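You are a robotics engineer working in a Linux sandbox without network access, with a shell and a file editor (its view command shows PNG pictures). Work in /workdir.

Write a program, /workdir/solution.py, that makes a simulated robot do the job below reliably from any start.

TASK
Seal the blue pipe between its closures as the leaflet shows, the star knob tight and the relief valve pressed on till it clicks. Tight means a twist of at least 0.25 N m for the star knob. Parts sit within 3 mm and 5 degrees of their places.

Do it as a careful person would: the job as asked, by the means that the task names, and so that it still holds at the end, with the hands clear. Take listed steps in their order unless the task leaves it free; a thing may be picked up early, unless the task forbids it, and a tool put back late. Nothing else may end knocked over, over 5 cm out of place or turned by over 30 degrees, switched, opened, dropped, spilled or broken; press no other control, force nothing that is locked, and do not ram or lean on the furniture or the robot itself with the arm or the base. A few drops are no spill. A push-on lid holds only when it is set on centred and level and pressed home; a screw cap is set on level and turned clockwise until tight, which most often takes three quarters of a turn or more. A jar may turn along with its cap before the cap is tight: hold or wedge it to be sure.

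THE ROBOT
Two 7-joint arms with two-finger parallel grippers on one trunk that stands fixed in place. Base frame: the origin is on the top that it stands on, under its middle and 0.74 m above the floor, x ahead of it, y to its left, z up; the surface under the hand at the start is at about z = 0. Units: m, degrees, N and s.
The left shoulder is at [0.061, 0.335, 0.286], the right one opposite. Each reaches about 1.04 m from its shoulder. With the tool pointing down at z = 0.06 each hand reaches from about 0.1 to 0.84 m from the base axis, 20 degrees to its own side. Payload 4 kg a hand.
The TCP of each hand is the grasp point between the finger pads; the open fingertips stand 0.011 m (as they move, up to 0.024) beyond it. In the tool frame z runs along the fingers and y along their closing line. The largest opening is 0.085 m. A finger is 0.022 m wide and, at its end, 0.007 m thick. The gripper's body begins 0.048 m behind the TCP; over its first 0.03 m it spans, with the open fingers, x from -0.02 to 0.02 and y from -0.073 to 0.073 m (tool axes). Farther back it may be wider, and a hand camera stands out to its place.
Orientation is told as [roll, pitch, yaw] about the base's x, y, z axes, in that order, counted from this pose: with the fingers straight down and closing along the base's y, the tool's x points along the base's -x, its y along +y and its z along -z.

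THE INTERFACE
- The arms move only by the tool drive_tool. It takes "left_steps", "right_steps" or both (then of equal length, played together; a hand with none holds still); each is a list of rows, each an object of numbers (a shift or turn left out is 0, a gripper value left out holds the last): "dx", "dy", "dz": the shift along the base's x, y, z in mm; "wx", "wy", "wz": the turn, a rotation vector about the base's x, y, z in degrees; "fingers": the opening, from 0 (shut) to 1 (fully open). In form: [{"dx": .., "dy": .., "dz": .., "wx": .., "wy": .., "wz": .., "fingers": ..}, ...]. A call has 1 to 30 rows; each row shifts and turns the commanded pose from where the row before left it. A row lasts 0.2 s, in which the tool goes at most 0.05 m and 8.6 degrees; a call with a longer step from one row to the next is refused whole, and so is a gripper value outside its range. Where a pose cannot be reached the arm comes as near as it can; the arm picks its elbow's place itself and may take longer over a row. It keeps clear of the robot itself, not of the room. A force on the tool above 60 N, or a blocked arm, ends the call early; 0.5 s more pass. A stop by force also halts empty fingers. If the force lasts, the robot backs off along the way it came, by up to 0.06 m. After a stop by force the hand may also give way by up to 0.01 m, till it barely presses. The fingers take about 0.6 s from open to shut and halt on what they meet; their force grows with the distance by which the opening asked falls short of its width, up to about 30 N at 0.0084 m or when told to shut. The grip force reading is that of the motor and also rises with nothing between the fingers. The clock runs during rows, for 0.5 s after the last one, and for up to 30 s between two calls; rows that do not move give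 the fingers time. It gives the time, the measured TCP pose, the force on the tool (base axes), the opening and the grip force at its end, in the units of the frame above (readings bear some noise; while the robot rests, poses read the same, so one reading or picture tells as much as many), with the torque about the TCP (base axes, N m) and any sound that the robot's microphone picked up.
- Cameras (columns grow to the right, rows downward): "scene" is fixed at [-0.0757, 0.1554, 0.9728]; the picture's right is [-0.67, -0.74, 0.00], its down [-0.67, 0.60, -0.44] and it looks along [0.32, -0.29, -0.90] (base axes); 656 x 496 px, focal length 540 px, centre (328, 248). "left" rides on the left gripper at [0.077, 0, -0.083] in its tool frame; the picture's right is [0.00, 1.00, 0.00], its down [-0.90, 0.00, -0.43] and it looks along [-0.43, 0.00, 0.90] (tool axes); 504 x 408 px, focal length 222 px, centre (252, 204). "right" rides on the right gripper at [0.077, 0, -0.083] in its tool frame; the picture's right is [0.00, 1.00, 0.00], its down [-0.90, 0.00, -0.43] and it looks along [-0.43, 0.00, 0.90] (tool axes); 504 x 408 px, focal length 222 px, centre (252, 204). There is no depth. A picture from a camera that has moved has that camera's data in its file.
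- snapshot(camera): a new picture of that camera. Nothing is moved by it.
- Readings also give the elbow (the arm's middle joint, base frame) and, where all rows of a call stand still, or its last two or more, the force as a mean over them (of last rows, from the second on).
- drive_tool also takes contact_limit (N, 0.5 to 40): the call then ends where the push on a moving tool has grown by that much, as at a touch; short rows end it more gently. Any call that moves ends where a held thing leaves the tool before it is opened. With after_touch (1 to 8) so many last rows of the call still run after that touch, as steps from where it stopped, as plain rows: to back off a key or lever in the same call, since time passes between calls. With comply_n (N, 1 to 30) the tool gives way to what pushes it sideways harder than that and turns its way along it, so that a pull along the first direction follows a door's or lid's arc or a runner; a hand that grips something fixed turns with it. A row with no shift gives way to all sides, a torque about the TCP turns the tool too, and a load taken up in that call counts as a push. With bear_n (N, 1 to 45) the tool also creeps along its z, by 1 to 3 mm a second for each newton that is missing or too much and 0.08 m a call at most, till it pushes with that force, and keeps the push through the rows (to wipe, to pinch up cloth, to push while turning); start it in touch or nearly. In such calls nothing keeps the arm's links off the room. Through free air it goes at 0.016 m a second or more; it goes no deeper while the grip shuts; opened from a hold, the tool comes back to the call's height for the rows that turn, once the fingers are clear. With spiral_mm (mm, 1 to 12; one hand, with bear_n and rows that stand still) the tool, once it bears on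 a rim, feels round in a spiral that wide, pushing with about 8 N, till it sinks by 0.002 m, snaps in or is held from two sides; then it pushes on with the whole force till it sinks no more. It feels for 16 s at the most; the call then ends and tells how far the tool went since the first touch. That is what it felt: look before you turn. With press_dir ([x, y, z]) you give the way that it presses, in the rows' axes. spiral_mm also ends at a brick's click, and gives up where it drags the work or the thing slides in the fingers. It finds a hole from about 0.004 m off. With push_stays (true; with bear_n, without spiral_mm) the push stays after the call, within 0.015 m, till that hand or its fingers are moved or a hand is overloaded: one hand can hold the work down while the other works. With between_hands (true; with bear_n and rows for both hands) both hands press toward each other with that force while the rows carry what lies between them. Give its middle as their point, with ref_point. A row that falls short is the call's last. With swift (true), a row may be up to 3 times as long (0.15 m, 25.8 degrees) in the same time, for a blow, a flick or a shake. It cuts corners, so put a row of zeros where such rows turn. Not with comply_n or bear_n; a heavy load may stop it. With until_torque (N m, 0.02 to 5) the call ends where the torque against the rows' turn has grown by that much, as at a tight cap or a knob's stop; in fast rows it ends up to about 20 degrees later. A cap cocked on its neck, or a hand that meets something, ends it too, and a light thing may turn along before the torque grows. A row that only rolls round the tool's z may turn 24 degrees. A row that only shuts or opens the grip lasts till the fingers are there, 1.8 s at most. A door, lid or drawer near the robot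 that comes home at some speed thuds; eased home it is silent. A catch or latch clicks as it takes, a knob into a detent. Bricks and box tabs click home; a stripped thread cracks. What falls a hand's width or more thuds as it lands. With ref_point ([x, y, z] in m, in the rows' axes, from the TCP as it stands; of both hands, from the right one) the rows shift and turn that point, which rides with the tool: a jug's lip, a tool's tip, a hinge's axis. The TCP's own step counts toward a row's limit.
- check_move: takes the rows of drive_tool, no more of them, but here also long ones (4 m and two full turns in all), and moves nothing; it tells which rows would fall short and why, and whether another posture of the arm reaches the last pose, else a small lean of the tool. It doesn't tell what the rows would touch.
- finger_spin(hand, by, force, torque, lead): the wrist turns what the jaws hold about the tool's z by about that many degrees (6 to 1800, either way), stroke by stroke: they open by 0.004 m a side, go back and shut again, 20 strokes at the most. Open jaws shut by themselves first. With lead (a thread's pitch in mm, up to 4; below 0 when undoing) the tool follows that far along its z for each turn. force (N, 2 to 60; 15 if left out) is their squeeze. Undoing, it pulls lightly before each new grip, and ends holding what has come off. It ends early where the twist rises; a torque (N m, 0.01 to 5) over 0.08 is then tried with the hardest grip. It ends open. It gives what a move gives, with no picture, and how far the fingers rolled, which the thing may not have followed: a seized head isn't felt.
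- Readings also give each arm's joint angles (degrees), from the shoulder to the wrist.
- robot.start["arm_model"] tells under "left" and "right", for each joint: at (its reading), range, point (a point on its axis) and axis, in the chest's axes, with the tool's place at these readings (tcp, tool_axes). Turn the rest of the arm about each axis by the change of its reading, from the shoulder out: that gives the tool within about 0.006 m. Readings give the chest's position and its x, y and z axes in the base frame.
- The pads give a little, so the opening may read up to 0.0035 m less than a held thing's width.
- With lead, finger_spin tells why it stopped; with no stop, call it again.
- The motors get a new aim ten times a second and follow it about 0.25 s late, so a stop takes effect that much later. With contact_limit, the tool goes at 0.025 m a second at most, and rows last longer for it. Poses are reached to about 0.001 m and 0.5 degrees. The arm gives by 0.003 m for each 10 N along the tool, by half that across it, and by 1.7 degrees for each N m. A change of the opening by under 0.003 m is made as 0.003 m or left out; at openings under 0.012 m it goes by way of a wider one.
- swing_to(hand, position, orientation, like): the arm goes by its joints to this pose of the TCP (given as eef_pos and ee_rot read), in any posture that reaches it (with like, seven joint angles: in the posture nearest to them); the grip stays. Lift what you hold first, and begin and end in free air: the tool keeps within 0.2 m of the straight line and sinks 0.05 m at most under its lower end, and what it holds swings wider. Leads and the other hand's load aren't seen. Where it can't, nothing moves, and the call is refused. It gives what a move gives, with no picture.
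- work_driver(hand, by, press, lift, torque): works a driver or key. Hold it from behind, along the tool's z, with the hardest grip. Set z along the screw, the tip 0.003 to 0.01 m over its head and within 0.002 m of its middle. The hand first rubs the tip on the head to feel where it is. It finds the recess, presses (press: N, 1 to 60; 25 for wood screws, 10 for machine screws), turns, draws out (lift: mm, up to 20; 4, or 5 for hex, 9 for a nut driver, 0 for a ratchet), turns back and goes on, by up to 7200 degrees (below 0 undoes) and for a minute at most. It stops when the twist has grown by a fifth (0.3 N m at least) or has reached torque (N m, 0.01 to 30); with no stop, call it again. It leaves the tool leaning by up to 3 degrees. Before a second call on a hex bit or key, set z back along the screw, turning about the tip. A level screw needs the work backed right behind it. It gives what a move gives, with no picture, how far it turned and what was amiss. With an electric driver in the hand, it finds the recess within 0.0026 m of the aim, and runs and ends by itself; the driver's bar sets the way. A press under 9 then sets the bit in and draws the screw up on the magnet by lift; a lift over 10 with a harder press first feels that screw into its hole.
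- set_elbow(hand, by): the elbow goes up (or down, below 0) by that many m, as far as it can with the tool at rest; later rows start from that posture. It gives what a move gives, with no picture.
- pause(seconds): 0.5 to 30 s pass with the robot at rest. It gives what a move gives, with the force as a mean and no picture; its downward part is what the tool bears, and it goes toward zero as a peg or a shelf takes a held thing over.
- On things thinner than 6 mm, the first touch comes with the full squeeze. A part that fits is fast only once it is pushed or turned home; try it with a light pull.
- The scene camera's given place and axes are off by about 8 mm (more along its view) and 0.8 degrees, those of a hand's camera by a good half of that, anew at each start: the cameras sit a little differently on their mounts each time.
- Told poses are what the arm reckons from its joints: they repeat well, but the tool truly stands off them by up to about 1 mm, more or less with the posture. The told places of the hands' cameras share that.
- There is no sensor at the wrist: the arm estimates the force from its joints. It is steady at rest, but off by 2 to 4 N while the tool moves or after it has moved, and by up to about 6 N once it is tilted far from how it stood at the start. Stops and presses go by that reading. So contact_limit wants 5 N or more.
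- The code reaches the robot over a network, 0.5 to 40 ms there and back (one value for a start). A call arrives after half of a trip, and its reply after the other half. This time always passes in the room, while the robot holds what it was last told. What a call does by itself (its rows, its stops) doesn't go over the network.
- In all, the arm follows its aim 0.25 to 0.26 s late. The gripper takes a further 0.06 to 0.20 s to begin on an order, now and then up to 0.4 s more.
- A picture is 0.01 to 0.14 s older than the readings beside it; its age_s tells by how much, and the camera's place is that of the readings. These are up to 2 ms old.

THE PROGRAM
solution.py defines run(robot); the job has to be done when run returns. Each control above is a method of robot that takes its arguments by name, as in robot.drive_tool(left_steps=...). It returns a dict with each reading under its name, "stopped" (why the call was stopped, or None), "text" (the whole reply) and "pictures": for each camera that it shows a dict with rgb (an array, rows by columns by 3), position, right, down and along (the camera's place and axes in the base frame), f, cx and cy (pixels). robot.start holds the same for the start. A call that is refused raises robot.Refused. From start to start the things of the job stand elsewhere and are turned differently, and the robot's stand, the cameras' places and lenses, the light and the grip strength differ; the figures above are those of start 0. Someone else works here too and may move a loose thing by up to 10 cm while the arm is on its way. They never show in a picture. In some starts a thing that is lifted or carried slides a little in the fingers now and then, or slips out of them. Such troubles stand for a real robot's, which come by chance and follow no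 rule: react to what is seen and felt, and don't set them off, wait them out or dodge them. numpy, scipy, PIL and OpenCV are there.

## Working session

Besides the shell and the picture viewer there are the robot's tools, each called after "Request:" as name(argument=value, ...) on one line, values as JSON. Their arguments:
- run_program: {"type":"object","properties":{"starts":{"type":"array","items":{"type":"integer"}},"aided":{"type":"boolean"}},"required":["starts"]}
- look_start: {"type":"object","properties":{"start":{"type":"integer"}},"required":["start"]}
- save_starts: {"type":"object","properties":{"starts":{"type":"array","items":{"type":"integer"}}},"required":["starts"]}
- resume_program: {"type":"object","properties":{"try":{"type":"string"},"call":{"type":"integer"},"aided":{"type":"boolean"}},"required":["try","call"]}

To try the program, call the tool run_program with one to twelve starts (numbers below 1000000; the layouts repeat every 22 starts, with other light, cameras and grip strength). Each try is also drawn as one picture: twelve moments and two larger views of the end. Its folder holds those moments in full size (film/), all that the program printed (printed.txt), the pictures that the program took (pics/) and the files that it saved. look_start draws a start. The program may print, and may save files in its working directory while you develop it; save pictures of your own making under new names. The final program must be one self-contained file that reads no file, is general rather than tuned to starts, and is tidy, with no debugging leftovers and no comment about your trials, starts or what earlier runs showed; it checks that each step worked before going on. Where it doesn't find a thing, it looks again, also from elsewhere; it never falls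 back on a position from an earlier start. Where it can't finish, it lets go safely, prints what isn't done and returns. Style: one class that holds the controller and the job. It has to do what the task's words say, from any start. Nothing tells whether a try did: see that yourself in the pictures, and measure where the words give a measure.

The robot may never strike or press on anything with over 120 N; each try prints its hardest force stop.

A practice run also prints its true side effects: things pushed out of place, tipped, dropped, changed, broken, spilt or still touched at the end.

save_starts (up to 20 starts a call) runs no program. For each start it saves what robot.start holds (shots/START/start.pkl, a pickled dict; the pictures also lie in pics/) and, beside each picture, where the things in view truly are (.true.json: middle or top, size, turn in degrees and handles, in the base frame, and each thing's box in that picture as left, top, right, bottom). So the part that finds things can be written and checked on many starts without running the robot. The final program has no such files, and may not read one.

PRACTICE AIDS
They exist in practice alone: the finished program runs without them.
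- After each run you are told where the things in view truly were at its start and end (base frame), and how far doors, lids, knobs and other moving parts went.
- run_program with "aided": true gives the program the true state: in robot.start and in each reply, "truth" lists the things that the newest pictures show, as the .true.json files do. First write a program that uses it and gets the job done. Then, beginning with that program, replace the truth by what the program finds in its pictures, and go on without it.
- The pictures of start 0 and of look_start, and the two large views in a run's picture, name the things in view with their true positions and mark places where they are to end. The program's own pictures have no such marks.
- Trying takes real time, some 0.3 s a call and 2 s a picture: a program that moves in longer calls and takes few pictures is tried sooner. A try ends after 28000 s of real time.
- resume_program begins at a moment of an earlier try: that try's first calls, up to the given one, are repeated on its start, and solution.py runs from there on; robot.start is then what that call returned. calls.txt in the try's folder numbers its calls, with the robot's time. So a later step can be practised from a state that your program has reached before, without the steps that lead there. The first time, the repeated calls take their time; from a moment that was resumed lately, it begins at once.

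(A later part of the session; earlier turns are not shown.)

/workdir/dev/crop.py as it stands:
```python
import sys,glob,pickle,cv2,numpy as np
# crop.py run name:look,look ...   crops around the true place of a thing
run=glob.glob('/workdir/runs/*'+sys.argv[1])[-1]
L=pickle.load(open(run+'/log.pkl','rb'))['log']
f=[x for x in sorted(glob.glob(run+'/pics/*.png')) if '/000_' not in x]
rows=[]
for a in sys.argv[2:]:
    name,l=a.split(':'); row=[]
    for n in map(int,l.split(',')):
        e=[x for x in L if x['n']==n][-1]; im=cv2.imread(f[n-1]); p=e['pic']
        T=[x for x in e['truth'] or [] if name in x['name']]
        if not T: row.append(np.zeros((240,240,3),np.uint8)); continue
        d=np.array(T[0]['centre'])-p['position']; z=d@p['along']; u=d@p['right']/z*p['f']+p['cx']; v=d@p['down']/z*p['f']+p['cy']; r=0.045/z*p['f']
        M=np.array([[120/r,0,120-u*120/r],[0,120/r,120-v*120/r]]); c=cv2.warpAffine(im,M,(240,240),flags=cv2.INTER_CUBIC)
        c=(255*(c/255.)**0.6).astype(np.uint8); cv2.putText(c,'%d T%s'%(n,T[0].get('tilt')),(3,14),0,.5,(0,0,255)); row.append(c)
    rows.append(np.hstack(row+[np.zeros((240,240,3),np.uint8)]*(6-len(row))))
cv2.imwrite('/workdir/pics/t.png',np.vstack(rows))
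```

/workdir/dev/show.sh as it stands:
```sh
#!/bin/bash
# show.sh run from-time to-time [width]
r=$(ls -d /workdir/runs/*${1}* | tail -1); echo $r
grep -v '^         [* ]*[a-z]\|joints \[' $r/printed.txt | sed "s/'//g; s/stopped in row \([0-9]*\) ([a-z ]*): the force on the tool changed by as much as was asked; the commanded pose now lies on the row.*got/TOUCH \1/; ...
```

Request:
run_program(starts=[1,6,8], aided=true)

```text
start 1: the program ran to its end; ended at 1057 s after 641 calls; force stops 0; side effects: none; picture: runs/027_start1/film.png
truly, at the start (base frame, m): bottom closure middle [0.179, 0.08, 0.094], turned 104.0 degrees; pipe seal middle [0.166, 0.234, 0.008], turned -52.0 degrees; filler core middle [0.267, 0.328, 0.065], turned -75.0 degrees; test pipe middle [0.185, 0.314, 0.06], turned -52.0 degrees; pipe seal middle [0.204, -0.081, 0.008], turned -112.0 degrees; top closure middle [0.126, -0.164, 0.01], turned -18.0 degrees; star knob middle [0.332, -0.086, 0.012], turned -75.0 degrees; leaflet middle [0.51, 0.09, 0.133], turned -99.0 degrees; reagent bottle middle [0.59, -0.34, 0.078], turned -105.0 degrees; core peg middle [0.267, 0.328, 0.016], turned -75.0 degrees
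truly, at the end (base frame, m): bottom closure middle [0.179, 0.08, 0.094], turned 104.0 degrees; pipe seal middle [0.184, 0.058, 0.028], turned -12.0 degrees; filler core middle [0.267, 0.328, 0.065], turned -75.0 degrees; test pipe middle [0.185, 0.314, 0.06], turned -52.0 degrees; pipe seal middle [0.309, 0.123, 0.008], turned 46.0 degrees; top closure middle [0.126, -0.164, 0.01], turned -18.0 degrees; star knob middle [0.332, -0.086, 0.012], turned -75.0 degrees; leaflet middle [0.51, 0.09, 0.133], turned -99.0 degrees; core peg middle [0.267, 0.328, 0.016], turned -75.0 degrees
2.1 e[-0.2 -1.1 -0. ] | knob[332. -86.] p0 q0.90 l0.15 u2.2 | *closure[ 125. -164.] p0 q0.88 l0.15 u1.8 e[-0.7 -0.1 -0. ] | valve[ 245. -163.] p90 q0.83 l0.15 u1.5 | *peg[266. 328.] p0 q0.76 l0.15 u3.1 | *core[266. 328.] p0 q0.72 l0.15 u1.7 e[-0.7 -0.4 -0. ] | seal[310. 122.] p0 q0.73 l0.15 u4.9 | seal[185. 315.] p0 q0.45 l0.12 u3.1 | *seal[184.  78.] p180 q0.64 l0.08 u33.9 e[ 0.4 20.2 -0. ]
   1048.5 l swing_to dev2 -> [376.5 195.  293.4] [0.1, -0.2, -133.3] F [-0.4, -0.2, 0.4] w 24.4 0.1 
   LOOK 211 left 0.6s plate q0.81 s0.66 u4.0 [180.   80.3] yaw104.2 e[ 1.   0.3 -0.5]
         *seal[310. 124.] p0 q0.92 l0.15 u1.9 e[ 0.7  0.5 -0. ] | *knob[332. -86.] p0 q0.90 l0.15 u2.2 e[ 0.2 -0.3 -0.5] | *closure[ 125. -164.] p0 q0.88 l0.15 u1.8 e[-0.7 -0.1 -0. ] | *core[266. 328.] p0 q0.84 l0.15 u1.8 e[-0.5  0.3 -0. ] | valve[ 245. -163.] p90 q0.83 l0.15 u1.5 | *peg[267. 328.] p0 q0.77 l0.15 u2.0 | *pipe[189. 314.] p0 q0.58 l0.15 u2.2 e[ 3.8 -0.3 -0. ] | *seal[185. 315.] p0 q0.40 l0.12 u2.3 e[-124.1  191.9   -0. ] | seal[184.  78.] p180 q0.64 l0.08 u33.9
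  PLAN lower seal [309.7 123.5   8. ] none None
  PLAN lower seal [184.9 314.9   8. ] none None
  PLAN lower seal [184.9 314.9   8. ] none None
Setback: no hand can take the lower seal
   1055.4 l drive 1x{'fingers': 0.68}  -> [376.7 195.  293.3] [0.0, 0.0, -133.3] F [1.1, -0.3, 0.2] w 58.4 0.1 
   LOOK 212 scene 1.2s plate q0.56 s0.97 u29.0 [184.7 103.2] yaw102.4 e[ 5.7 23.2 -0.5]
         seal[310. 124.] p0 q0.92 l0.15 u1.9 | knob[332. -86.] p0 q0.90 l0.15 u2.2 | *closure[ 125. -164.] p0 q0.88 l0.15 u1.8 e[-0.7 -0.1 -0. ] | *core[266. 328.] p0 q0.84 l0.15 u1.8 e[-0.5  0.3 -0. ] | valve[ 245. -163.] p90 q0.83 l0.15 u1.5 | *peg[267. 328.] p0 q0.77 l0.15 u2.0 | *pipe[189. 314.] p0 q0.58 l0.15 u2.2 e[ 3.8 -0.3 -0. ] | seal[185. 315.] p0 q0.40 l0.12 u2.3 | *seal[184.  78.] p180 q0.65 l0.08 u33.9 e[ 0.4 20.1 -0. ]
   LOOK 213 scene 1.3s plate q0.56 s0.97 u29.1 [184.7 103.3] yaw102.3 e[ 5.7 23.3 -0.5]
         seal[310. 124.] p0 q0.92 l0.15 u1.9 | knob[332. -86.] p0 q0.90 l0.15 u2.2 | *closure[ 125. -164.] p0 q0.88 l0.15 u1.8 e[-0.7 -0.1 -0. ] | *core[266. 328.] p0 q0.84 l0.15 u1.8 e[-0.5  0.3 -0. ] | valve[ 245. -163.] p90 q0.83 l0.15 u1.5 | *peg[267. 328.] p0 q0.77 l0.15 u2.0 | *pipe[189. 314.] p0 q0.58 l0.15 u2.2 e[ 3.8 -0.3 -0. ] | seal[185. 315.] p0 q0.40 l0.12 u2.3 | *seal[184.  78.] p180 q0.64 l0.08 u33.9 e[ 0.4 20.1 -0. ]
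Not done: lower seal, filler core, pipe, upper seal, top closure, star knob, relief valve

start 6: the program ran to its end; ended at 383 s after 193 calls; force stops 0; side effects: none; picture: runs/027_start6/film.png
truly, at the start (base frame, m): bottom closure middle [0.193, 0.079, 0.094], turned -68.0 degrees; pipe seal middle [0.04, 0.133, 0.008], turned 25.0 degrees; filler core middle [0.246, 0.294, 0.065], turned -119.0 degrees; test pipe middle [0.233, 0.401, 0.06], turned 28.0 degrees; pipe seal middle [0.145, -0.093, 0.008], turned -112.0 degrees; top closure middle [0.13, -0.168, 0.01], turned -104.0 degrees; star knob middle [0.242, -0.108, 0.012], turned -99.0 degrees; relief valve middle [0.335, -0.104, 0.011], turned 68.0 degrees; leaflet middle [0.471, 0.124, 0.133], turned -89.0 degrees; reagent bottle middle [0.59, -0.34, 0.078], turned -105.0 degrees; core peg middle [0.246, 0.294, 0.016], turned -119.0 degrees
truly, at the end (base frame, m): bottom closure middle [0.193, 0.079, 0.094], turned -68.0 degrees; pipe seal middle [0.294, 0.133, 0.008], turned 134.0 degrees; filler core middle [0.246, 0.294, 0.065], turned -119.0 degrees; test pipe middle [0.233, 0.401, 0.06], turned 28.0 degrees; pipe seal middle [0.145, -0.093, 0.008], turned -112.0 degrees; top closure middle [0.13, -0.168, 0.01], turned -104.0 degrees; star knob middle [0.242, -0.108, 0.012], turned -99.0 degrees; relief valve middle [0.335, -0.104, 0.011], turned 68.0 degrees; leaflet middle [0.471, 0.124, 0.133], turned -89.0 degrees; core peg middle [0.246, 0.294, 0.016], turned -119.0 degrees
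] | *seal[146. -93.] p180 q0.91 l0.15 u2.3 e[ 0.6  0.  -0. ] | valve[ 335. -104.] p89 q0.90 l0.15 u3.2 | *core[246. 293.] p0 q0.75 l0.15 u1.0 e[-0.  -0.8  0. ] | *peg[247. 293.] p0 q0.73 l0.15 u1.3
STEP lower seal 361.2
  PLAN lower seal [294.8 132.8   8. ] left cost 2.83 pick 0.76 drop 0.77 tilt 38 slant 38 [  4.2  43.9   0.1 128.2 -56.   42.  -10.5]
    369.6 r swing_to dev2 -> [206.1 -75.  776.4] [51.4, -13.2, -19.7] F [0.6, 1.0, -1.2] w 85.1 0.0 
    370.5 l drive 1x{'fingers': 1.0}  -> [331.9 485.9 369.1] [0.1, 0.0, 77.6] F [0.1, -3.4, 1.4] w 85.1 0.0 
    375.8 l swing_to dev2 -> [353.9 303.1 304.2] [20.5, 2.5, 155.8] F [2.1, 0.6, -0.8] w 85.1 0.0 
    381.0 l swing_to dev0 -> [298.9 139.7 268.3] [-0.1, -37.8, -119.8] F [0.2, -1.3, -0.4] w 85.1 0.0 
   LOOK 40 left 0.8s plate q0.79 s0.98 u2.1 [192.6  78.3] yaw-67.6 e[-0.4 -0.7 -0.5]
         *closure[ 131. -169.] p0 q0.94 l0.15 u2.0 e[ 0.7 -0.6 -0. ] | pipe[234. 400.] p0 q0.93 l0.15 u1.4 | *knob[ 243. -109.] p0 q0.91 l0.15 u1.7 e[ 0.7 -1.  -0.5] | *seal[146. -93.] p180 q0.91 l0.15 u2.3 e[ 0.6  0.  -0. ] | *valve[ 334. -104.] p89 q0.89 l0.15 u3.1 e[-0.5  0.1  0.2] T90 | core[246. 293.] p0 q0.75 l0.15 u1.0 | peg[247. 293.] p0 q0.73 l0.15 u1.3 | *seal[294. 133.] p90 q0.54 l0.14 u2.9 e[ 0.5  0.1 12. ]
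Setback: the seal is not where it was
   LOOK 41 scene 1.3s plate q0.82 s0.77 u27.6 [194.7  88. ] yaw-67.4 e[ 1.7  9.  -0.5]
         *closure[ 131. -169.] p0 q0.94 l0.15 u2.0 e[ 0.7 -0.6 -0. ] | *pipe[234. 400.] p0 q0.93 l0.15 u1.4 e[ 0.7 -0.6 -0. ] | *knob[ 243. -109.] p0 q0.91 l0.15 u1.7 e[ 0.7 -1.  -0.5] | *seal[146. -93.] p180 q0.91 l0.15 u2.3 e[ 0.6  0.  -0. ] | *valve[ 334. -104.] p89 q0.89 l0.15 u3.1 e[-0.5  0.1  0.2] T90 | *core[246. 293.] p0 q0.75 l0.15 u1.0 e[-0.  -0.8  0. ] | *peg[247. 293.] p0 q0.73 l0.15 u1.3 | *seal[294. 133.] p90 q0.54 l0.14 u2.9 e[ 0.5  0.1 12. ]
   LOOK 42 scene 1.5s plate q0.81 s0.77 u27.6 [194.7  88. ] yaw-67.4 e[ 1.7  9.  -0.5]
         *closure[ 131. -169.] p0 q0.94 l0.15 u2.0 e[ 0.7 -0.6 -0. ] | *pipe[234. 400.] p0 q0.93 l0.15 u1.4 e[ 0.7 -0.6 -0. ] | *knob[ 243. -109.] p0 q0.91 l0.15 u1.7 e[ 0.7 -1.  -0.5] | *seal[146. -93.] p180 q0.91 l0.15 u2.3 e[ 0.6  0.  -0. ] | *valve[ 334. -104.] p89 q0.89 l0.15 u3.1 e[-0.5  0.1  0.2] T90 | *core[246. 293.] p0 q0.75 l0.15 u1.0 e[-0.  -0.8  0. ] | *peg[247. 293.] p0 q0.73 l0.15 u1.3 | *seal[294. 133.] p90 q0.54 l0.14 u2.9 e[ 0.5  0.1 12. ]
Not done: lower seal, filler core, pipe, upper seal, top closure, star knob, relief valve

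start 8: the program ran to its end; ended at 698 s after 388 calls; force stops 0; side effects: none; picture: runs/027_start8/film.png
truly, at the start (base frame, m): bottom closure middle [0.265, -0.132, 0.094], turned -154.0 degrees; pipe seal middle [0.223, 0.007, 0.008], turned 155.0 degrees; test pipe middle [0.089, 0.216, 0.06], turned -115.0 degrees; pipe seal middle [0.039, -0.196, 0.008], turned -97.0 degrees; top closure middle [0.182, -0.377, 0.01], turned -54.0 degrees; star knob middle [0.263, -0.258, 0.012], turned -111.0 degrees; relief valve middle [0.179, -0.262, 0.02], turned -86.0 degrees; leaflet middle [0.482, -0.092, 0.133], turned -87.0 degrees; reagent bottle middle [0.59, -0.54, 0.078], turned -105.0 degrees; retain box middle [0.59, -0.72, 0.038], turned -93.0 degrees
truly, at the end (base frame, m): bottom closure middle [0.265, -0.132, 0.094], turned -154.0 degrees; pipe seal middle [0.286, -0.122, 0.028], turned -87.0 degrees; test pipe middle [0.286, -0.122, 0.088], turned -94.0 degrees; top closure middle [0.285, -0.122, 0.162], turned 121.0 degrees; star knob middle [0.209, -0.018, 0.018], turned 90.0 degrees; relief valve middle [0.179, -0.262, 0.02], turned -86.0 degrees; core peg middle [0.14, 0.079, 0.016], turned -103.0 degrees; leaflet middle [0.482, -0.092, 0.133], turned -87.0 degrees
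502.4 -209.9  371.6] [-0.1, 0.2, 172.0] F [-0.8, 2.0, -0.8] w 85.1 0.0 
    678.9 r swing_to dev1 -> [229.5 -19.  265.9] [0.3, -35.2, 178.6] F [0.6, 1.3, -0.2] w 85.1 0.0 
   LOOK 108 right 0.4s plate q0.67 s0.37 u4.2 [ 265.4 -131.7] yaw-153.9 e[ 0.4  0.3 -0.5]
         *peg[140.  79.] p0 q0.89 l0.15 u2.1 | valve[ 179. -262.] p0 q0.80 l0.15 u1.2 | *knob[219. -18.] p91 q0.72 l0.13 u1.5 e[10.5  0.1  1. ] T90 | knob[402. 977.] p53 q0.54 l0.03 u301.8
Setback: the star knob is not where it was
   LOOK 109 scene 2.6s plate q0.59 s0.85 u81.1 [ 249.1 -170.4] yaw-153.1 e[-15.9 -38.4  -0.5]
         peg[140.  79.] p0 q0.89 l0.15 u2.1 | *valve[ 179. -262.] p0 q0.80 l0.15 u1.2 e[ 0.  -0.2  0. ] | knob[219. -18.] p91 q0.72 l0.13 u1.5 | *knob[584. 530.] p0 q0.65 l0.01 u193.6 e[375.3 548.2  -6.5] T90
STEP star knob 678.9
  PLAN star knob [219.5 -17.9  19. ] none None
  PLAN star knob [219.5 -17.9  19. ] right cost 5.08 pick 2.12 drop 2.12 tilt 26 slant 26 [  62.    44.1  -37.6  132.    82.1   52.  -166.2]
  PLAN star knob [219.5 -17.9  19. ] none None
  PLAN star knob [219.5 -17.9  19. ] none None
  PLAN star knob [219.5 -17.9  19. ] none None
  PLAN star knob [219.5 -17.9  19. ] none None
  PLAN star knob [219.5 -17.9  19. ] none None
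  PLAN star knob [219.5 -17.9  19. ] none None
  PLAN star knob [219.5 -17.9  19. ] none None
  PLAN star knob [219.5 -17.9  19. ] none None
    685.7 r drive 1x{'fingers': 1.0}  -> [229.9 -19.1 266. ] [0.2, -35.2, 178.6] F [0.7, 1.3, -0.4] w 85.1 0.1 
    690.3 r swing_to dev3 -> [215.2 -25.6 277.9] [-17.4, -3.8, -89.3] F [-0.7, 0.5, 0.2] w 85.1 0.0 
    694.9 r swing_to dev7 -> [211.4 -20.9 306.1] [0.1, 0.2, 1.6] F [-0.5, 0.6, -1.4] w 85.1 0.1 
   LOOK 110 right 1.0s plate q0.72 s0.84 u2.4 [ 264.5 -131.3] yaw-153.7 e[-0.5  0.7 -0.5]
         *peg[139.  78.] p0 q0.95 l0.15 u1.8 | *valve[ 179. -262.] p0 q0.80 l0.15 u1.2 e[ 0.  -0.2  0. ] | *knob[208. -18.] p89 q0.72 l0.05 u1.7 e[-0.7 -0.1  1. ] T90
Setback: the star knob is not where it was
   LOOK 111 scene 2.0s plate q0.59 s0.85 u81.0 [ 248.7 -170.7] yaw-152.9 e[-16.3 -38.7  -0.5]
         peg[139.  78.] p0 q0.95 l0.15 u1.8 | *valve[ 179. -262.] p0 q0.80 l0.15 u1.2 e[ 0.  -0.2  0. ] | knob[208. -18.] p89 q0.72 l0.05 u1.7
   LOOK 112 scene 1.7s plate q0.59 s0.85 u81.1 [ 248.9 -170.7] yaw-153.0 e[-16.1 -38.7  -0.5]
         peg[139.  78.] p0 q0.95 l0.15 u1.8 | *valve[ 179. -262.] p0 q0.80 l0.15 u1.2 e[ 0.  -0.2  0. ] | knob[208. -18.] p89 q0.72 l0.05 u1.7
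Not done: star knob, relief valve
```

```bash
cd /workdir; for s in 6 1 8; do echo == $s; grep -h "Setback\|STEP\|TRUTH\|SEAT" runs/027_start$s/printed.txt | cut -c1-150 | head -44; done; cd dev; sed -i 's/^    if not hasattr(thing,.error.) or not r and goal and goal.turn is not step.turn: return/    if not hasattr(thing,"error") or not goal or goal.centre[2]<step.foot or not hasattr(goal,"turn") or hasattr(goal,"kind"): return/' z_debug.py; grep -n hasattr z_debug.py
```

```text
== 6
STEP lower seal 9.6
  TRUTH before [('pipe seal', [0.295, 0.118, 0.019], 90), ('pipe seal', [0.145, -0.093, 0.008], 180)]
  TRUTH after [('pipe seal', [0.279, 0.102, 0.008], 180), ('pipe seal', [0.145, -0.093, 0.008], 180)]
Setback: the left hand does not get to its place
STEP lower seal 130.1
Setback: the right hand cannot put the seal down there
STEP lower seal 147.7
Setback: something is in the way of the right hand
STEP lower seal 297.3
Setback: the seal is not where it was
STEP lower seal 314.8
Setback: the seal is not where it was
STEP lower seal 327.6
Setback: the seal is not where it was
STEP lower seal 341.9
Setback: the seal is not where it was
STEP lower seal 361.2
Setback: the seal is not where it was
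== 1
STEP lower seal 10.1
Setback: stopped (left hand): the held thing left the tool; the commanded pose is now the measured one
STEP lower seal 37.7
      SEAT lower seal foot 25.1 (rest 20.0, home 20.0) q0.67 s1.00 [1.2 0.7] tilt 2  e[1.  1.2 5.1]
      SEAT lower seal foot 25.7 (rest 20.0, home 20.0) q0.69 s1.00 [1.4 0.7] tilt 3  e[1.1 1.2 5.7]
      SEAT lower seal foot 27.3 (rest 20.0, home 20.0) q0.74 s1.00 [1.5 0.7] tilt 2  e[1.4 1.3 7.3]
Setback: the lower seal does not go into its place
STEP lower seal 109.1
Setback: the lower seal does not go into its place
STEP lower seal 192.4
Setback: the lower seal does not go into its place
STEP lower seal 690.6
Setback: the lower seal does not go into its place
STEP lower seal 757.9
Setback: the lower seal does not go into its place
STEP lower seal 981.4
Setback: the lower seal does not go into its place
Setback: the seal slipped out of the hand
STEP lower seal 1037.9
Setback: no hand can take the lower seal
== 8
STEP lower seal 16.1
  TRUTH no way to lay it
  TRUTH before [('pipe seal', [0.223, 0.007, 0.008], 0), ('pipe seal', [0.039, -0.196, 0.008], 180)]
      SEAT lower seal foot 19.5 (rest 20.0, home 20.0) q0.62 s1.00 [0.  0.1] tilt 0  e[-0.1 -0.1 -0.5]
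STEP filler core 83.3
  TRUTH before [('filler core', [0.262, 0.026, 0.01], 90)]
  TRUTH after [('filler core', [0.262, 0.015, 0.01], 90)]
      SEAT filler core foot 20.4 (rest 20.0, home 20.0) q0.72 s1.00 [0.5 0.3] tilt 0  e[-1.1  1.4  0.4]
STEP pipe 201.5
  TRUTH before [('test pipe', [0.237, 0.0, 0.02], 90)]
  TRUTH after [('test pipe', [0.237, -0.014, 0.02], 90)]
      SEAT pipe foot 27.7 (rest 28.0, home 28.0) q0.90 s1.00 [ 1.3 -0.1] tilt 0  e[-0.5  0.8 -0.3]
STEP upper seal 322.2
  TRUTH before [('pipe seal', [0.286, -0.122, 0.028], 0), ('pipe seal', [0.212, -0.01, 0.019], 90)]
  TRUTH after [('pipe seal', [0.286, -0.122, 0.028], 0), ('pipe seal', [0.228, 0.007, 0.008], 180)]
      SEAT upper seal foot 139.4 (rest 140.0, home 140.0) q0.66 s1.00 [ 0.8 -0.5] tilt 2  e[ 0.1 -0.2 -0.6]
STEP top closure 431.6
  TRUTH before [('top closure', [0.221, -0.005, 0.026], 90)]
Setback: the top closure is not where it was
STEP top closure 500.4
      SEAT top closure foot 151.9 (rest 152.0, home 152.0) q0.70 s1.00 [0.3 0.1] tilt 0  e[-0.4  0.4 -0.1]
STEP star knob 536.3
  TRUTH before [('star knob', [0.209, -0.018, 0.018], 90)]
Setback: the star knob is not where it was
STEP star knob 602.7
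Setback: the star knob is not where it was
STEP star knob 618.8
Setback: the star knob is not where it was
STEP star knob 629.9
Setback: the star knob is not where it was
STEP star knob 642.2
Setback: the star knob is not where it was
STEP star knob 654.3
Setback: the star knob is not where it was
STEP star knob 668.0
Setback: the star knob is not where it was
STEP star knob 678.9
Setback: the star knob is not where it was
52:    if not hasattr(thing,"error") or not goal or goal.centre[2]<step.foot or not hasattr(goal,"turn") or hasattr(goal,"kind"): return
```

```bash
cd /workdir; awk '/LOOK/{l=$2" "$3; getline; n=split($0,a,"|"); for(i=1;i<=n;i++) if(a[i]~/seal\[(29|28|30)/) print l,a[i]} /Setback|TRUTH|PLAN.*cost/{print substr($0,1,120)}' runs/027_start6/printed.txt | head -60
```

```text
  PLAN lower seal [ 41.3 132.6   8. ] right cost 4.36 pick 0.97 drop 1.55 tilt 55 slant 35 [ 52.4  70.3 -26.4  73.8 -18.
9 right  *seal[297. 117.] p89 q0.50 l0.15 u3.0 e[ 1.8 -0.8  1. ] T90
  TRUTH before [('pipe seal', [0.295, 0.118, 0.019], 90), ('pipe seal', [0.145, -0.093, 0.008], 180)]
10 right  *seal[296. 118.] p89 q0.90 l0.15 u1.7 e[1.1 0.4 1. ] T90 
11 right  *seal[296. 118.] p89 q0.91 l0.15 u1.2 e[0.8 0.2 1. ] T90 
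  TRUTH after [('pipe seal', [0.279, 0.102, 0.008], 180), ('pipe seal', [0.145, -0.093, 0.008], 180)]
  PLAN upper seal [279.2 101.4   8. ] right cost 0.58 pick 0.26 drop 0.26 tilt 0 slant 0 [ 62.9  43.7  -0.   98.4   0.  
  PLAN upper seal [146.  -94.1   8. ] left cost 0.73 pick 0.20 drop 0.20 tilt 0 slant 0 [ 78.3  39.7  -0.  108.8   0.   
Setback: the left hand does not get to its place
Setback: the right hand cannot put the seal down there
21 right  *seal[295. 122.] p180 q0.82 l0.15 u0.9 e[ 0.7  0.  -0. ] 
  PLAN upper seal [146.  -94.1   8. ] left cost 1.06 pick 0.22 drop 0.22 tilt 0 slant 0 [ 54.8  46.1 -35.9 107.9  41.3  
  PLAN upper seal [294.7 122.    8. ] right cost 0.46 pick 0.22 drop 0.22 tilt 0 slant 0 [62.4 46.  -0.  92.9  0.  41.1 
22 right  *seal[295. 122.] p180 q0.89 l0.15 u1.6 e[ 1.  -0.1 -0. ] 
23 right  *seal[295. 122.] p180 q0.90 l0.15 u1.2 e[ 0.9 -0.1 -0. ] 
24 right  *seal[295. 122.] p180 q0.86 l0.15 u1.0 e[ 0.7 -0.  -0. ] 
25 right  *seal[295. 122.] p180 q0.83 l0.15 u0.9 e[ 0.9 -0.  -0. ] 
28 left  *seal[294. 133.] p0 q0.83 l0.15 u0.9 e[ 0.2 -0.4 -0. ] 
  PLAN lower seal [294.2 132.6   8. ] right cost 2.59 pick 0.61 drop 0.65 tilt 38 slant 38 [ 20.9  52.  -32.6 116.3  89.
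29 right  *seal[294. 133.] p0 q0.83 l0.15 u0.9 e[ 0.2 -0.4 -0. ] 
Setback: something is in the way of the right hand
30 scene  *seal[294. 133.] p0 q0.83 l0.15 u0.9 e[ 0.2 -0.4 -0. ] 
  PLAN lower seal [294.2 132.6   8. ] right cost 2.72 pick 0.53 drop 0.74 tilt 38 slant 38 [ 40.9  48.4   0.  107.7 -70.
31 right  *seal[295. 132.] p90 q0.52 l0.15 u3.8 e[ 0.6 -1.4 12. ] 
Setback: the seal is not where it was
32 scene  *seal[295. 132.] p90 q0.52 l0.15 u3.8 e[ 0.6 -1.4 12. ] 
  PLAN lower seal [294.6 131.6  20. ] right cost 5.14 pick 1.10 drop 1.60 tilt 25 slant 65 [88.8 60.5 28.9 69.3 -5.8 70.
33 right  *seal[294. 132.] p0 q0.92 l0.15 u1.6 e[ 0.5 -0.8 -0. ] 
Setback: the seal is not where it was
34 scene  seal[294. 132.] p0 q0.92 l0.15 u1.6 
  PLAN lower seal [294.5 132.2   8. ] right cost 3.06 pick 1.16 drop 0.60 tilt 38 slant 38 [ 66.3  50.   33.2 118.2 -99.
35 right  *seal[294. 132.] p90 q0.51 l0.15 u3.8 e[ 0.4 -1.4 12. ]
Setback: the seal is not where it was
36 scene  *seal[294. 132.] p90 q0.51 l0.15 u3.8 e[ 0.4 -1.4 12. ]
  PLAN lower seal [264.7 274.9  20. ] right cost 4.66 pick 1.74 drop 1.07 tilt 35 slant 55 [ 65.4  64.9  27.7  64.9 -63.
37 right  *seal[295. 133.] p0 q0.92 l0.15 u1.8 e[ 0.8 -0.2 -0. ] 
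38 right  *seal[295. 133.] p0 q0.92 l0.15 u1.8 e[ 0.8 -0.2 -0. ] 
Setback: the seal is not where it was
39 scene  *seal[295. 133.] p0 q0.92 l0.15 u1.8 e[ 0.8 -0.2 -0. ] 
  PLAN lower seal [294.8 132.8   8. ] left cost 2.83 pick 0.76 drop 0.77 tilt 38 slant 38 [  4.2  43.9   0.1 128.2 -56. 
40 left  *seal[294. 133.] p90 q0.54 l0.14 u2.9 e[ 0.5  0.1 12. ]
Setback: the seal is not where it was
41 scene  *seal[294. 133.] p90 q0.54 l0.14 u2.9 e[ 0.5  0.1 12. ]
42 scene  *seal[294. 133.] p90 q0.54 l0.14 u2.9 e[ 0.5  0.1 12. ]
```

```bash
cd /workdir/dev; sed -i 's/T=\[x for x in e\[.truth.\] or \[\] if name in x\[.name.\]\]/T=[x for x in e["truth"] or [] if name in x["name"]]; T=sorted(T,key=lambda x:np.linalg.norm(np.array(x["centre"][:2])-np.array(p["position"])[:2]))/' crop.py; python3 crop.py 027_start6 "seal:29,31,33,35,38,40"; cp ../pics/t.png /tmp/t1.png; python3 crop.py 027_start8 "star knob:98,100,102,104,108,110"; python3 - <<'E'
import cv2,glob,numpy as np
a=cv2.imread('/tmp/t1.png');b=cv2.imread('/workdir/pics/t.png')
f=[x for x in sorted(glob.glob('/workdir/runs/027_start6/pics/*.png')) if '/000_' not in x]
c=np.hstack([cv2.resize(cv2.imread(f[n-1]),(480,388)) for n in(29,31,40)])
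cv2.imwrite('/workdir/pics/t.png',np.vstack([a,c,b]))
E
awk '/LOOK/{l=$2" "$3; getline; n=split($0,a,"|"); for(i=1;i<=n;i++) if(l+0>75&&a[i]~/\*(knob|closure)\[ ?2[012]/) print l,a[i]} /Setback|TRUTH/{print substr($0,1,120)}' ../runs/027_start8/printed.txt | tail -42
```

```text
  TRUTH no way to lay it
  TRUTH before [('pipe seal', [0.223, 0.007, 0.008], 0), ('pipe seal', [0.039, -0.196, 0.008], 180)]
  TRUTH before [('filler core', [0.262, 0.026, 0.01], 90)]
  TRUTH after [('filler core', [0.262, 0.015, 0.01], 90)]
  TRUTH before [('test pipe', [0.237, 0.0, 0.02], 90)]
  TRUTH after [('test pipe', [0.237, -0.014, 0.02], 90)]
  TRUTH before [('pipe seal', [0.286, -0.122, 0.028], 0), ('pipe seal', [0.212, -0.01, 0.019], 90)]
  TRUTH after [('pipe seal', [0.286, -0.122, 0.028], 0), ('pipe seal', [0.228, 0.007, 0.008], 180)]
77 right  *closure[220. -10.] p89 q0.50 l0.15 u3.0 e[-0.5 -5.1 -0. ] T90
  TRUTH before [('top closure', [0.221, -0.005, 0.026], 90)]
78 left  *closure[222.  19.] p90 q0.77 l0.15 u1.7 e[ 0.7 -0.6 -0. ] T90
Setback: the top closure is not where it was
80 left  *closure[221.  19.] p90 q0.82 l0.14 u1.5 e[ 0.2 -0.6 -0. ] T90 
81 left  *closure[221.  20.] p90 q0.83 l0.14 u1.2 e[ 0.3 -0.3 -0. ] T90 
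82 left  *closure[221.  20.] p89 q0.80 l0.14 u0.9 e[ 0.5 -0.2 -0. ] T90 
83 left  *closure[221.  20.] p89 q0.69 l0.12 u0.6 e[ 0.3 -0.2 -0. ] T90
95 right  *knob[209. -17.] p89 q0.50 l0.15 u3.0 e[ 0.3  0.6 -1. ] T90
  TRUTH before [('star knob', [0.209, -0.018, 0.018], 90)]
96 left  *knob[219. -19.] p90 q0.70 l0.01 u1.6 e[ 9.8 -0.6  1. ] T90
Setback: the star knob is not where it was
98 left  *knob[209. -19.] p90 q0.75 l0.12 u1.6 e[ 0.1 -0.8  1. ] T90
Setback: the star knob is not where it was
100 right  *knob[219. -18.] p91 q0.73 l0.15 u1.5 e[10.5  0.1  1. ] T90 
Setback: the star knob is not where it was
102 left  *knob[209. -19.] p89 q0.78 l0.15 u1.6 e[-0.1 -0.6  1. ] T90 
Setback: the star knob is not where it was
104 right  *knob[220. -18.] p91 q0.74 l0.15 u1.5 e[10.6  0.   1. ] T90 
Setback: the star knob is not where it was
106 left  *knob[210. -19.] p90 q0.80 l0.13 u1.7 e[ 0.5 -0.7 -1. ] T90 
Setback: the star knob is not where it was
108 right  *knob[219. -18.] p91 q0.72 l0.13 u1.5 e[10.5  0.1  1. ] T90 
Setback: the star knob is not where it was
110 right  *knob[208. -18.] p89 q0.72 l0.05 u1.7 e[-0.7 -0.1  1. ] T90
Setback: the star knob is not where it was
```

View /workdir/pics/t.png

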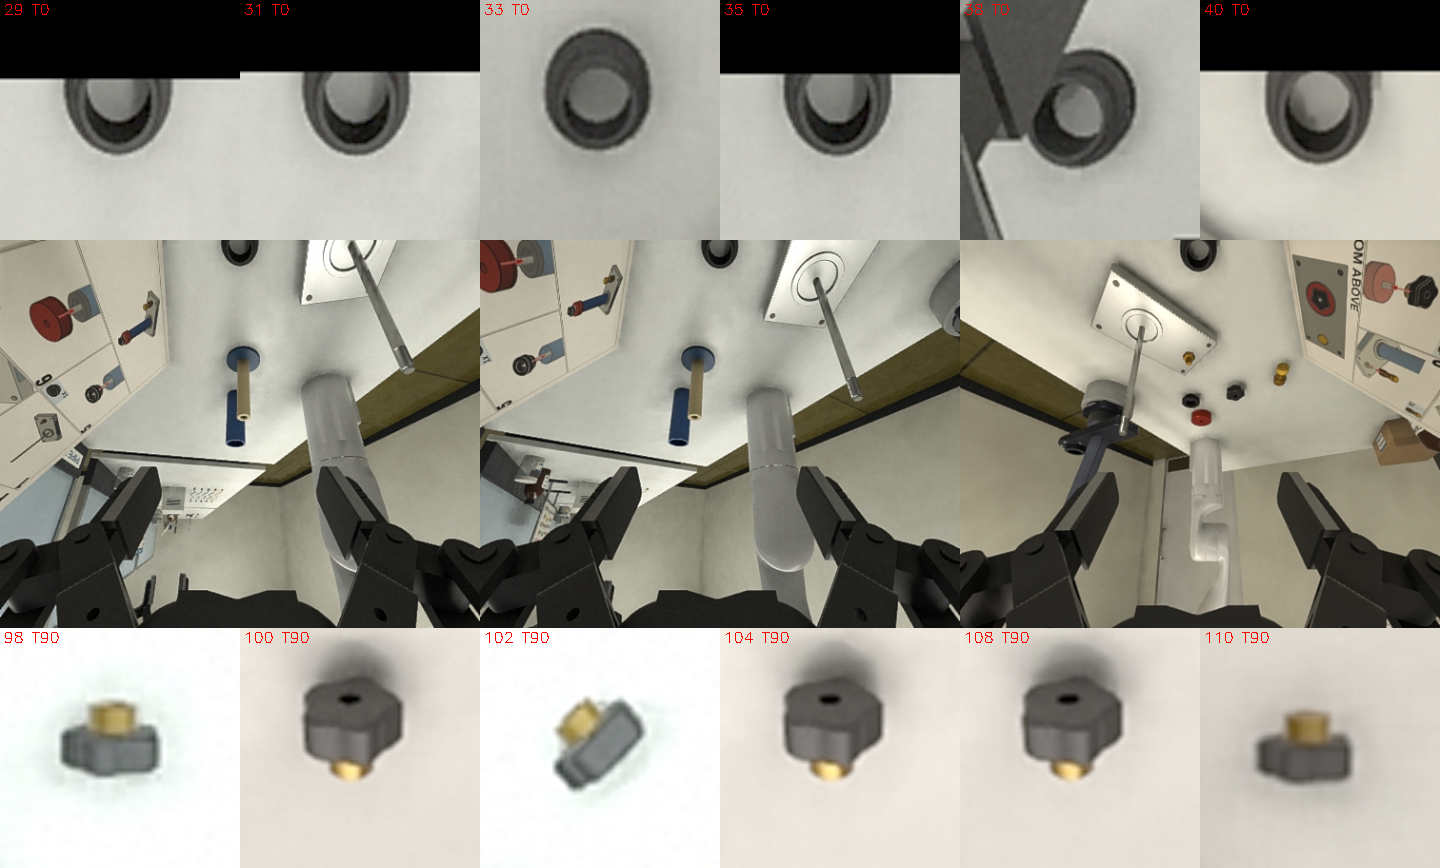

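```bash
cd /workdir; dev/show.sh 027_start1 10 108 220 | grep -v PLAN | head -90
```

```text
/workdir/runs/027_start1
 10.1 r swing_to dev1 -> [257.8 -52.5 303.3] [0.2, 29.9, 7.5] F [0.2, -1.3, -0.1] w 85.3 0.1 
 LOOK 2 right 0.9s plate q0.90 s0.96 u2.1 [179. 79.2] yaw104.1 e[ 0. -0.8 -0.5]
STEP lower seal 10.1
 12.2 l drive 1x{fingers: 1.0} -> [503.6 325.9 301. ] [0.0, -0.1, 0.0] F [-0.1, -0.1, -0.1] w 85.3 0.0 
 13.8 l swing_to dev0 -> [336.7 251.8 246.3] [-0.1, 28.0, -10.4] F [0.1, 1.6, -2.0] w 85.3 0.1 
 15.3 l swing_to dev2 -> [178.3 229.3 265.5] [-0.3, 55.1, -15.3] F [-0.8, 1.0, -2.5] w 85.3 0.0 
 LOOK 3 left 0.7s plate q0.85 s0.29 u6.5 [179.4 80.1] yaw104.4 e[ 0.4 0.1 -0.5]
 17.3 l drive 4x{dx: 0.09, dy: 0.43, dz: -23.67, wx: 0.03, wy: -0.04, wz: 0.01} -> [178.5 231.5 170.5] [0.3, 55.1, -14.8] F [0.0, 1.5, -3.8] w 85.3 0.0 
 LOOK 4 left 0.9s noplate [(0.83, 0.17)]
 19.4 l drive 1x{fingers: 0.58} -> [178.7 231.5 171. ] [0.3, 54.8, -14.8] F [-0.3, 1.6, -4.3] w 49.1 0.0 
 20.5 l drive 3x{dx: 0.08, dy: -0.11, dz: -26.73, wx: -0.04, wy: 0.08, wz: 0.02} -> [179.3 230.9 90.5] [0.3, 55.2, -14.7] F [-1.4, 2.4, -2.0] w 49.1 0.0 
 LOOK 5 left 0.4s noplate [(0.78, 0.1)]
 23.8 l drive 2x{dx: 0.05, dz: -29.85, wx: -0.11, wy: -0.07, wz: -0.03} {contact_limit: 12} -> [178.9 231.1 31.3] [0.0, 55.1, -14.9] F [-1.5, 1.0, -2.7] w 49.1 0.0 
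 LOOK 6 left 0.7s noplate [(0.78, 0.19)]
 25.6 l drive 1x{fingers: 0.29} -> [179. 231. 31.9] [0.1, 55.1, -14.8] F [-2.1, 1.5, -0.6] w 26.0 4.3 
 28.7 l drive 13x{dz: 18.99} -> [179.3 231.4 278.9] [0.0, 54.8, -14.9] F [-1.2, 1.5, -4.2] w 26.0 4.8 
 LOOK 7 left 0.5s noplate [(0.0, 0.0)] | HELD q[0.77, 0.8, 0.79, 0.78, 0.8, 0.81, 0.71] s0.74 d[ 0.1 -0.1 0.1] r[0.2 0.1 0.2] e[-0.4 -0.1 -0.1] now e[-0.2 -0. -0.1]
 32.6 l swing_to dev0 -> [181.3 204.3 275.7] [41.8, 34.6, 54.2] F [-1.2, 2.0, -2.6] w 26.0 4.3 
 35.8 l swing_to dev1 -> [190.3 176.4 275.2] [50.7, 1.6, 97.1] F [-0.8, 1.7, -3.1] w 26.0 4.6 
 37.7 l swing_to dev39 -> [209.5 168.3 268.8] [44.8, -9.0, 113.9] F [-0.4, 0.5, -2.6] w 25.6 3.9 [stopped (left hand): the held thing left the tool; the commanded pose is now the measured one]
Setback: stopped (left hand): the held thing left the tool; the commanded pose is now the measured one
 LOOK 8 scene 1.6s plate q0.54 s0.97 u34.0 [184.6 103.4] yaw102.3 e[ 5.6 23.4 -0.5]
STEP lower seal 37.7
 42.2 r swing_to dev2 -> [ 503. -210.2 372.3] [-0.1, 0.0, -35.9] F [0.3, 0.4, 0.1] w 85.3 0.1 
 43.2 l swing_to dev0 -> [204.6 157.6 272.2] [46.9, -5.1, 111.2] F [-1.4, 0.8, -2.9] w 25.6 4.2 
 46.2 l swing_to dev0 -> [199.6 109.8 269.7] [42.5, 31.8, 83.8] F [-0.6, 1.7, -3.8] w 25.6 3.9 
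 49.2 l swing_to dev0 -> [196.5 65. 267. ] [0.1, 55.1, 30.4] F [-1.1, 1.1, -3.3] w 25.6 3.7 
 LOOK 9 left 0.4s noplate [(0.88, 0.13)] | HELD q[0.83, 0.9, 0.9, 0.87, 0.9, 0.9, 0.77] s0.74 d[ 0.6 -0.3 1.1] r[0.2 1.2 0.3] e[ 0.4 0.1 -0. ] T1 now e[1.3 0.9 0.1] T1
 52.0 l drive 9x{dy: -0.01, dz: -4.45, wy: -0.01} {contact_limit: 8} -> [196.4 64.5 226.4] [0.2, 55.1, 30.4] F [-0.6, 0.5, -3.4] w 25.6 4.5 
 foot 194.5 (rest 20.0)
 LOOK 10 left 0.4s noplate [(0.9, 0.1)] | HELD q[0.82, 0.9, 0.9, 0.87, 0.91, 0.91, 0.77] s0.74 d[ 0.6 -0.3 1.1] r[0.2 1.3 0.3] e[ 0.3 -0.4 -0.7] T1 now e[ 1.2 0.4 -0.5] T1
 58.9 l drive 30x{dy: 0.01, dz: -4.98} {contact_limit: 8} -> [196.5 64.9 76.1] [0.2, 55.1, 30.4] F [-0.7, -0.8, -3.4] w 30.4 19.9 
 foot 44.2 (rest 20.0)
 LOOK 11 left 0.4s plate q0.79 s0.36 u2.5 [179.5 79.8] yaw104.0 e[ 0.5 -0.2 -0.5] | HELD q[0.73, 0.77, 0.76, 0.73, 0.77, 0.77, 0.68] s0.76 d[ 0.6 -0.3 0.5] r[0.1 0.3 0.1] e[-0.2 0.2 -0.6] T1 now e[ 0.3 0.8 -0.8] T1
 61.5 l drive 8x{dx: 0.06, dy: 0.08, dz: -4.52, wx: -0.01, wy: -0.02} {contact_limit: 10} -> [197.8 66.1 52.4] [-0.5, 54.8, 29.8] F [-0.3, 0.7, -3.4] w 30.4 20.0 ["TOUCH 8"]
 foot 20.4 (rest 20.0)
 62.6 l drive 1x{fingers: 0.51} -> [197. 65.3 52.3] [-0.5, 54.9, 29.8] F [-0.2, 0.4, -3.4] w 43.7 0.0 
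 LOOK 12 left 0.4s plate q0.72 s0.55 u1.5 [179.5 79.8] yaw104.0 e[ 0.5 -0.2 -0.5]
 SEAT lower seal foot 25.1 (rest 20.0, home 20.0) q0.67 s1.00 [1.2 0.7] tilt 2 e[1. 1.2 5.1]
 64.0 l drive 1x{fingers: 0.58} -> [197. 65.3 52.3] [-0.5, 54.9, 29.8] F [0.0, 0.3, -3.4] w 49.6 0.0 
 LOOK 13 left 0.4s plate q0.73 s0.55 u1.5 [179.4 79.8] yaw104.0 e[ 0.4 -0.2 -0.5]
 SEAT lower seal foot 25.7 (rest 20.0, home 20.0) q0.69 s1.00 [1.4 0.7] tilt 3 e[1.1 1.2 5.7]
 66.4 l drive 7x{dx: 0.22, dy: 0.16, dz: 4.89, wx: 0.03, wy: 0.03} {contact_limit: 8} -> [198.8 66.3 86.9] [0.1, 55.0, 30.3] F [-0.1, 1.3, -4.7] w 49.6 0.0 
 LOOK 14 left 0.4s plate q0.83 s0.52 u1.8 [179.6 79.9] yaw104.1 e[ 0.6 -0.1 -0.5]
 SEAT lower seal foot 27.3 (rest 20.0, home 20.0) q0.74 s1.00 [1.5 0.7] tilt 2 e[1.4 1.3 7.3]
 68.6 l drive 6x{dx: 0.01, dy: 0.04, dz: -4.8, wx: -0.01} {contact_limit: 8} -> [198.9 66.7 57.4] [0.2, 55.1, 30.3] F [-0.6, 1.5, -3.6] w 49.6 0.1 
 69.7 l drive 1x{fingers: 0.29} -> [199.5 67.1 58.4] [0.2, 55.1, 30.3] F [0.4, 1.7, -0.6] w 22.5 0.0 
 71.3 l drive 3x{dz: 5.0} -> [198.9 67. 72.8] [0.2, 55.1, 30.3] F [-0.6, 1.4, -3.2] w 25.2 0.1 
 LOOK 15 left 0.4s plate q0.76 s0.40 u2.2 [179.6 80. ] yaw104.1 e[ 0.6 -0. -0.5] | HELD q[0.16, 0.41, 0.38, 0.34, 0.48, 0.47, 0.4] s0.75 d[-5.2 -0.1 1.1] r[ 0.1 -2.6 0.1] e[ 3.5 2.4 16.8] now e[ 1.7 1.4 21.7]
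 72.5 l drive 1x{dx: -0.8, dy: -0.72, dz: 0.03, wx: -0.05, wy: -0.14} -> [197.4 66.5 72.8] [0.2, 55.2, 30.3] F [-0.2, 2.2, -4.7] w 25.2 0.0 
 LOOK 16 left 0.5s plate q0.76 s0.38 u2.3 [179.7 79.9] yaw104.1 e[ 0.7 -0.1 -0.5] | HELD q[0.13, 0.38, 0.36, 0.29, 0.48, 0.49, 0.08] s0.74 d[-3.5 -0.3 -2.9] r[ 0.1 -6.7 0.1] e[ 4.1 2.8 20.5] now e[ 0.1 0.9 21.7]
 73.7 l drive 1x{dx: 0.78, dy: -0.34, dz: 0.05, wy: -0.23} -> [198.2 65.7 73.2] [-0.1, 54.5, 30.0] F [-1.5, 1.8, -4.0] w 25.2 0.1 
 74.5 l drive 1x{dx: -0.02, dy: 0.46, dz: -0.35, wx: -0.2, wy: 0.46, wz: 0.05} -> [198.3 65.6 73.2] [-0.6, 54.9, 29.7] F [-0.7, 0.6, -3.2] w 25.2 0.0 
 76.1 l drive 7x{dx: -0.02, dy: 0.08, dz: -4.87, wx: 0.04, wy: 0.04} {contact_limit: 10} -> [198.9 66.3 58.3] [0.2, 55.6, 30.3] F [0.7, 1.4, -2.4] w 23.9 0.1 ["TOUCH 5"]
 foot 27.3 (rest 20.0)
 77.2 l drive 3x{dz: 4.0} -> [198. 66.4 70. ] [0.2, 55.5, 30.3] F [-1.0, 0.8, -5.0] w 23.9 0.0 
 LOOK 17 left 0.7s plate q0.73 s0.39 u2.2 [179.4 79.6] yaw104.1 e[ 0.4 -0.4 -0.5] | HELD q[0.1, 0.3, 0.28, 0.27, 0.37, 0.37, 0.11] s0.74 d[-4.2 -0.2 -0.5] r[ 0. -2.3 0. ] e[ 3.2 1.9 15.8] now e[ 0.6 0.7 19. ]
 79.3 l drive 7x{dx: -0.01, dy: -0.07, dz: -4.41, wx: 0.02, wy: -0.07} {contact_limit: 10} -> [198.5 66.6 58.4] [-0.1, 55.0, 30.1] F [0.2, 1.9, -0.7] w 23.9 0.0 ["TOUCH 5"]
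 foot 27.3 (rest 20.0)
 80.5 l drive 3x{dz: 4.0} -> [198. 66.7 70.8] [-0.1, 54.9, 30.1] F [-1.1, 1.1, -3.2] w 23.9 0.1 
 LOOK 18 left 0.7s plate q0.73 s0.39 u2.2 [179.6 79.8] yaw104.2 e[ 0.6 -0.2 -0.5] | HELD q[0.12, 0.31, 0.28, 0.25, 0.36, 0.36, 0.24] s0.74 d[-4.2 -0.3 -0.4] r[ 0.1 -2.3 0.1] e[ 3.4 2.1 16.5] now e[ 0.9 1.1 19.7]
 81.8 l drive 1x{dx: 1.82, dy: -0.57, dz: -0.03, wy: 0.12} -> [200.6 65. 70.7] [-0.1, 54.9, 30.0] F [-0.6, 0.7, -3.1] w 23.9 0.0 
 82.5 l drive 1x{dx: -0.78, dy: 1.13, dz: 0.07, wy: 0.12, wz: 0.1} -> [198.9 66.5 70.4] [-0.1, 55.0, 30.0] F [-1.1, 0.9, -1.8] w 23.9 0.1 
 83.3 l drive 1x{dx: 0.92, dy: -0.37, dz: 0.37, wx: 0.05, wy: 0.03, wz: 0.1} -> [201.1 66.4 70.5] [0.6, 55.1, 30.6] F [-1.2, 0.4, -2.7] w 23.9 0.0 
 84.8 l drive 7x{dx: -0.18, dy: -0.04, dz: -4.48, wx: -0.04, wy: -0.04} {contact_limit: 10} -> [200.1 66.3 58.3] [-0.1, 55.0, 30.1] F [0.5, 1.5, -0.4] w 23.9 0.1 ["TOUCH 5"]
 foot 27.2 (rest 20.0)
 85.9 l drive 3x{dz: 4.0} -> [199.9 66.6 70. ] [-0.1, 54.9, 30.0] F [-1.8, 1.5, -3.3] w 23.9 0.0 
 LOOK 19 left 0.4s plate q0.75 s0.41 u2.2 [179.5 79.9] yaw104.1 e[ 0.5 -0.1 -0.5] | HELD q[0.24, 0.36, 0.33, 0.3, 0.36, 0.36, 0.36] s0.74 d[-3.1 0.3 0.7] r[ 0.1 -1.8 0.1] e[ 3.7 1.8 15.9] now e[ 2.8 1. 18.9]
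 87.1 l drive 1x{dx: -3.62, dy: -0.41, dz: -0.03, wy: 0.12} -> [196.1 65.7 69.6] [-0.1, 55.0, 30.0] F [-1.1, 0.9, -4.6] w 23.9 0.0 
 88.6 l drive 7x{dx: 0.03, dy: 0.07, dz: -4.36, wx: 0.01} {contact_limit: 10} -> [197.1 66.8 58.5] [-0.2, 55.0, 30.0] F [0.4, 0.7, -1.2] w 23.9 0.1 ["TOUCH 5"]
 foot 27.4 (rest 20.0)
 89.7 l drive 3x{dz: 4.0} -> [196.1 65.9 70.6] [-0.2, 54.9, 30.0] F [-0.7, 0.8, -4.1] w 23.9 0.0 
 LOOK 20 left 0.7s plate q0.72 s0.37 u2.4 [179.5 79.7] yaw104.1 e[ 0.5 -0.3 -0.5] | HELD q[0.04, 0.27, 0.25, 0.18, 0.34, 0.33, 0.1] s0.75 d[-5.7 -0.5 -0.9] r[ 0.1 -2.6 0.1] e[ 2.7 1.9 15.3] now e[-1. 0.2 19.5]
 91.2 l drive 1x{dx: 2.77, dy: 1.57, dz: -0.03, wx: 0.05, wy: 0.14} -> [198.9 67.9 70.5] [0.6, 55.2, 30.7] F [-1.3, -0.2, -3.5] w 23.9 0.0 
 92.7 l drive 7x{dx: -0.01, dy: -0.06, dz: -4.48, wx: -0.03, wy: -0.05} {contact_limit: 10} -> [199.8 67.7 58.2] [-0.2, 55.0, 30.0] F [-0.6, 0.7, -2.6] w 23.9 0.0 ["TOUCH 5"]
 foot 27.1 (rest 20.0)
 93.8 l drive 3x{dz: 4.0} -> [199.5 67.7 70.7] [-0.2, 55.0, 30.0] F [-0.8, 0.9, -4.1] w 23.9 0.1 
 LOOK 21 left 0.5s plate q0.72 s0.41 u2.2 [179.6 79.7] yaw104.1 e[ 0.6 -0.3 -0.5] | HELD q[0.22, 0.33, 0.31, 0.31, 0.35, 0.37, 0.34] s0.74 d[-2.8 -0.4 0.3] r[ 0.1 -1.8 0.1] e[ 3.8 2.4 17.1] now e[ 2.4 2. 19.6]
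 95.1 l drive 1x{dx: -2.23, dy: -3.16, wx: 0.1, wy: 0.06} -> [196.5 64.7 70.1] [-0.1, 55.0, 30.0] F [-0.3, 1.4, -4.2] w 23.9 0.1 
 95.8 l drive 1x{dx: 0.77, dy: -0.16, dz: 0.6, wx: 0.05, wy: 0.03, wz: 0.08} -> [197.6 64.3 71. ] [-0.1, 55.0, 30.0] F [-0.7, 0.7, -3.6] w 23.9 0.2 
 97.3 l drive 7x{dx: -0.05, dy: 0.03, dz: -4.56, wx: 0.01} {contact_limit: 10} -> [198.1 64.1 58.4] [0.2, 55.1, 30.3] F [-0.3, 0.5, -2.1] w 23.9 0.0 ["TOUCH 5"]
 foot 27.3 (rest 20.0)
 98.5 l drive 3x{dz: 4.0} -> [197.5 64.2 70.3] [0.1, 55.1, 30.2] F [-0.9, 1.1, -4.5] w 23.9 0.1 
 LOOK 22 left 0.6s plate q0.70 s0.38 u2.3 [179.5 79.8] yaw104.1 e[ 0.5 -0.2 -0.5] | HELD q[0.07, 0.39, 0.4, 0.37, 0.36, 0.37, 0.07] s0.76 d[-9. 0.1 2.5] r[ 0. -2. 0.] e[ 2.9 0.2 10.4] now e[ 0.3 -1.4 19.2]
 99.8 l drive 1x{dx: -0.3, dy: 3.33, dz: 0.03, wy: -0.12} -> [197.2 67.2 69.9] [0.1, 55.1, 30.2] F [-1.0, 0.5, -4.1] w 23.9 0.0 
 101.3 l drive 7x{dy: 0.05, dz: -4.4, wy: -0.02} {contact_limit: 10} -> [198.1 67.2 58.5] [0.0, 55.1, 30.2] F [1.4, 0.5, -2.3] w 23.9 0.3 ["TOUCH 5"]
 foot 27.4 (rest 20.0)
 102.4 l drive 3x{dz: 4.0} -> [197.4 67.6 70.6] [0.1, 55.1, 30.2] F [-0.9, 1.0, -3.8] w 23.9 0.1 
 LOOK 23 left 0.6s plate q0.73 s0.38 u2.3 [179.8 79.9] yaw104.0 e[ 0.8 -0.1 -0.5] | HELD q[0.14, 0.3, 0.3, 0.25, 0.36, 0.37, 0.34] s0.75 d[-5.8 -0.8 0.8] r[ 0.1 -1.7 0.1] e[ 2.9 2.6 14.3] now e[ 0.2 2. 19.5]
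```

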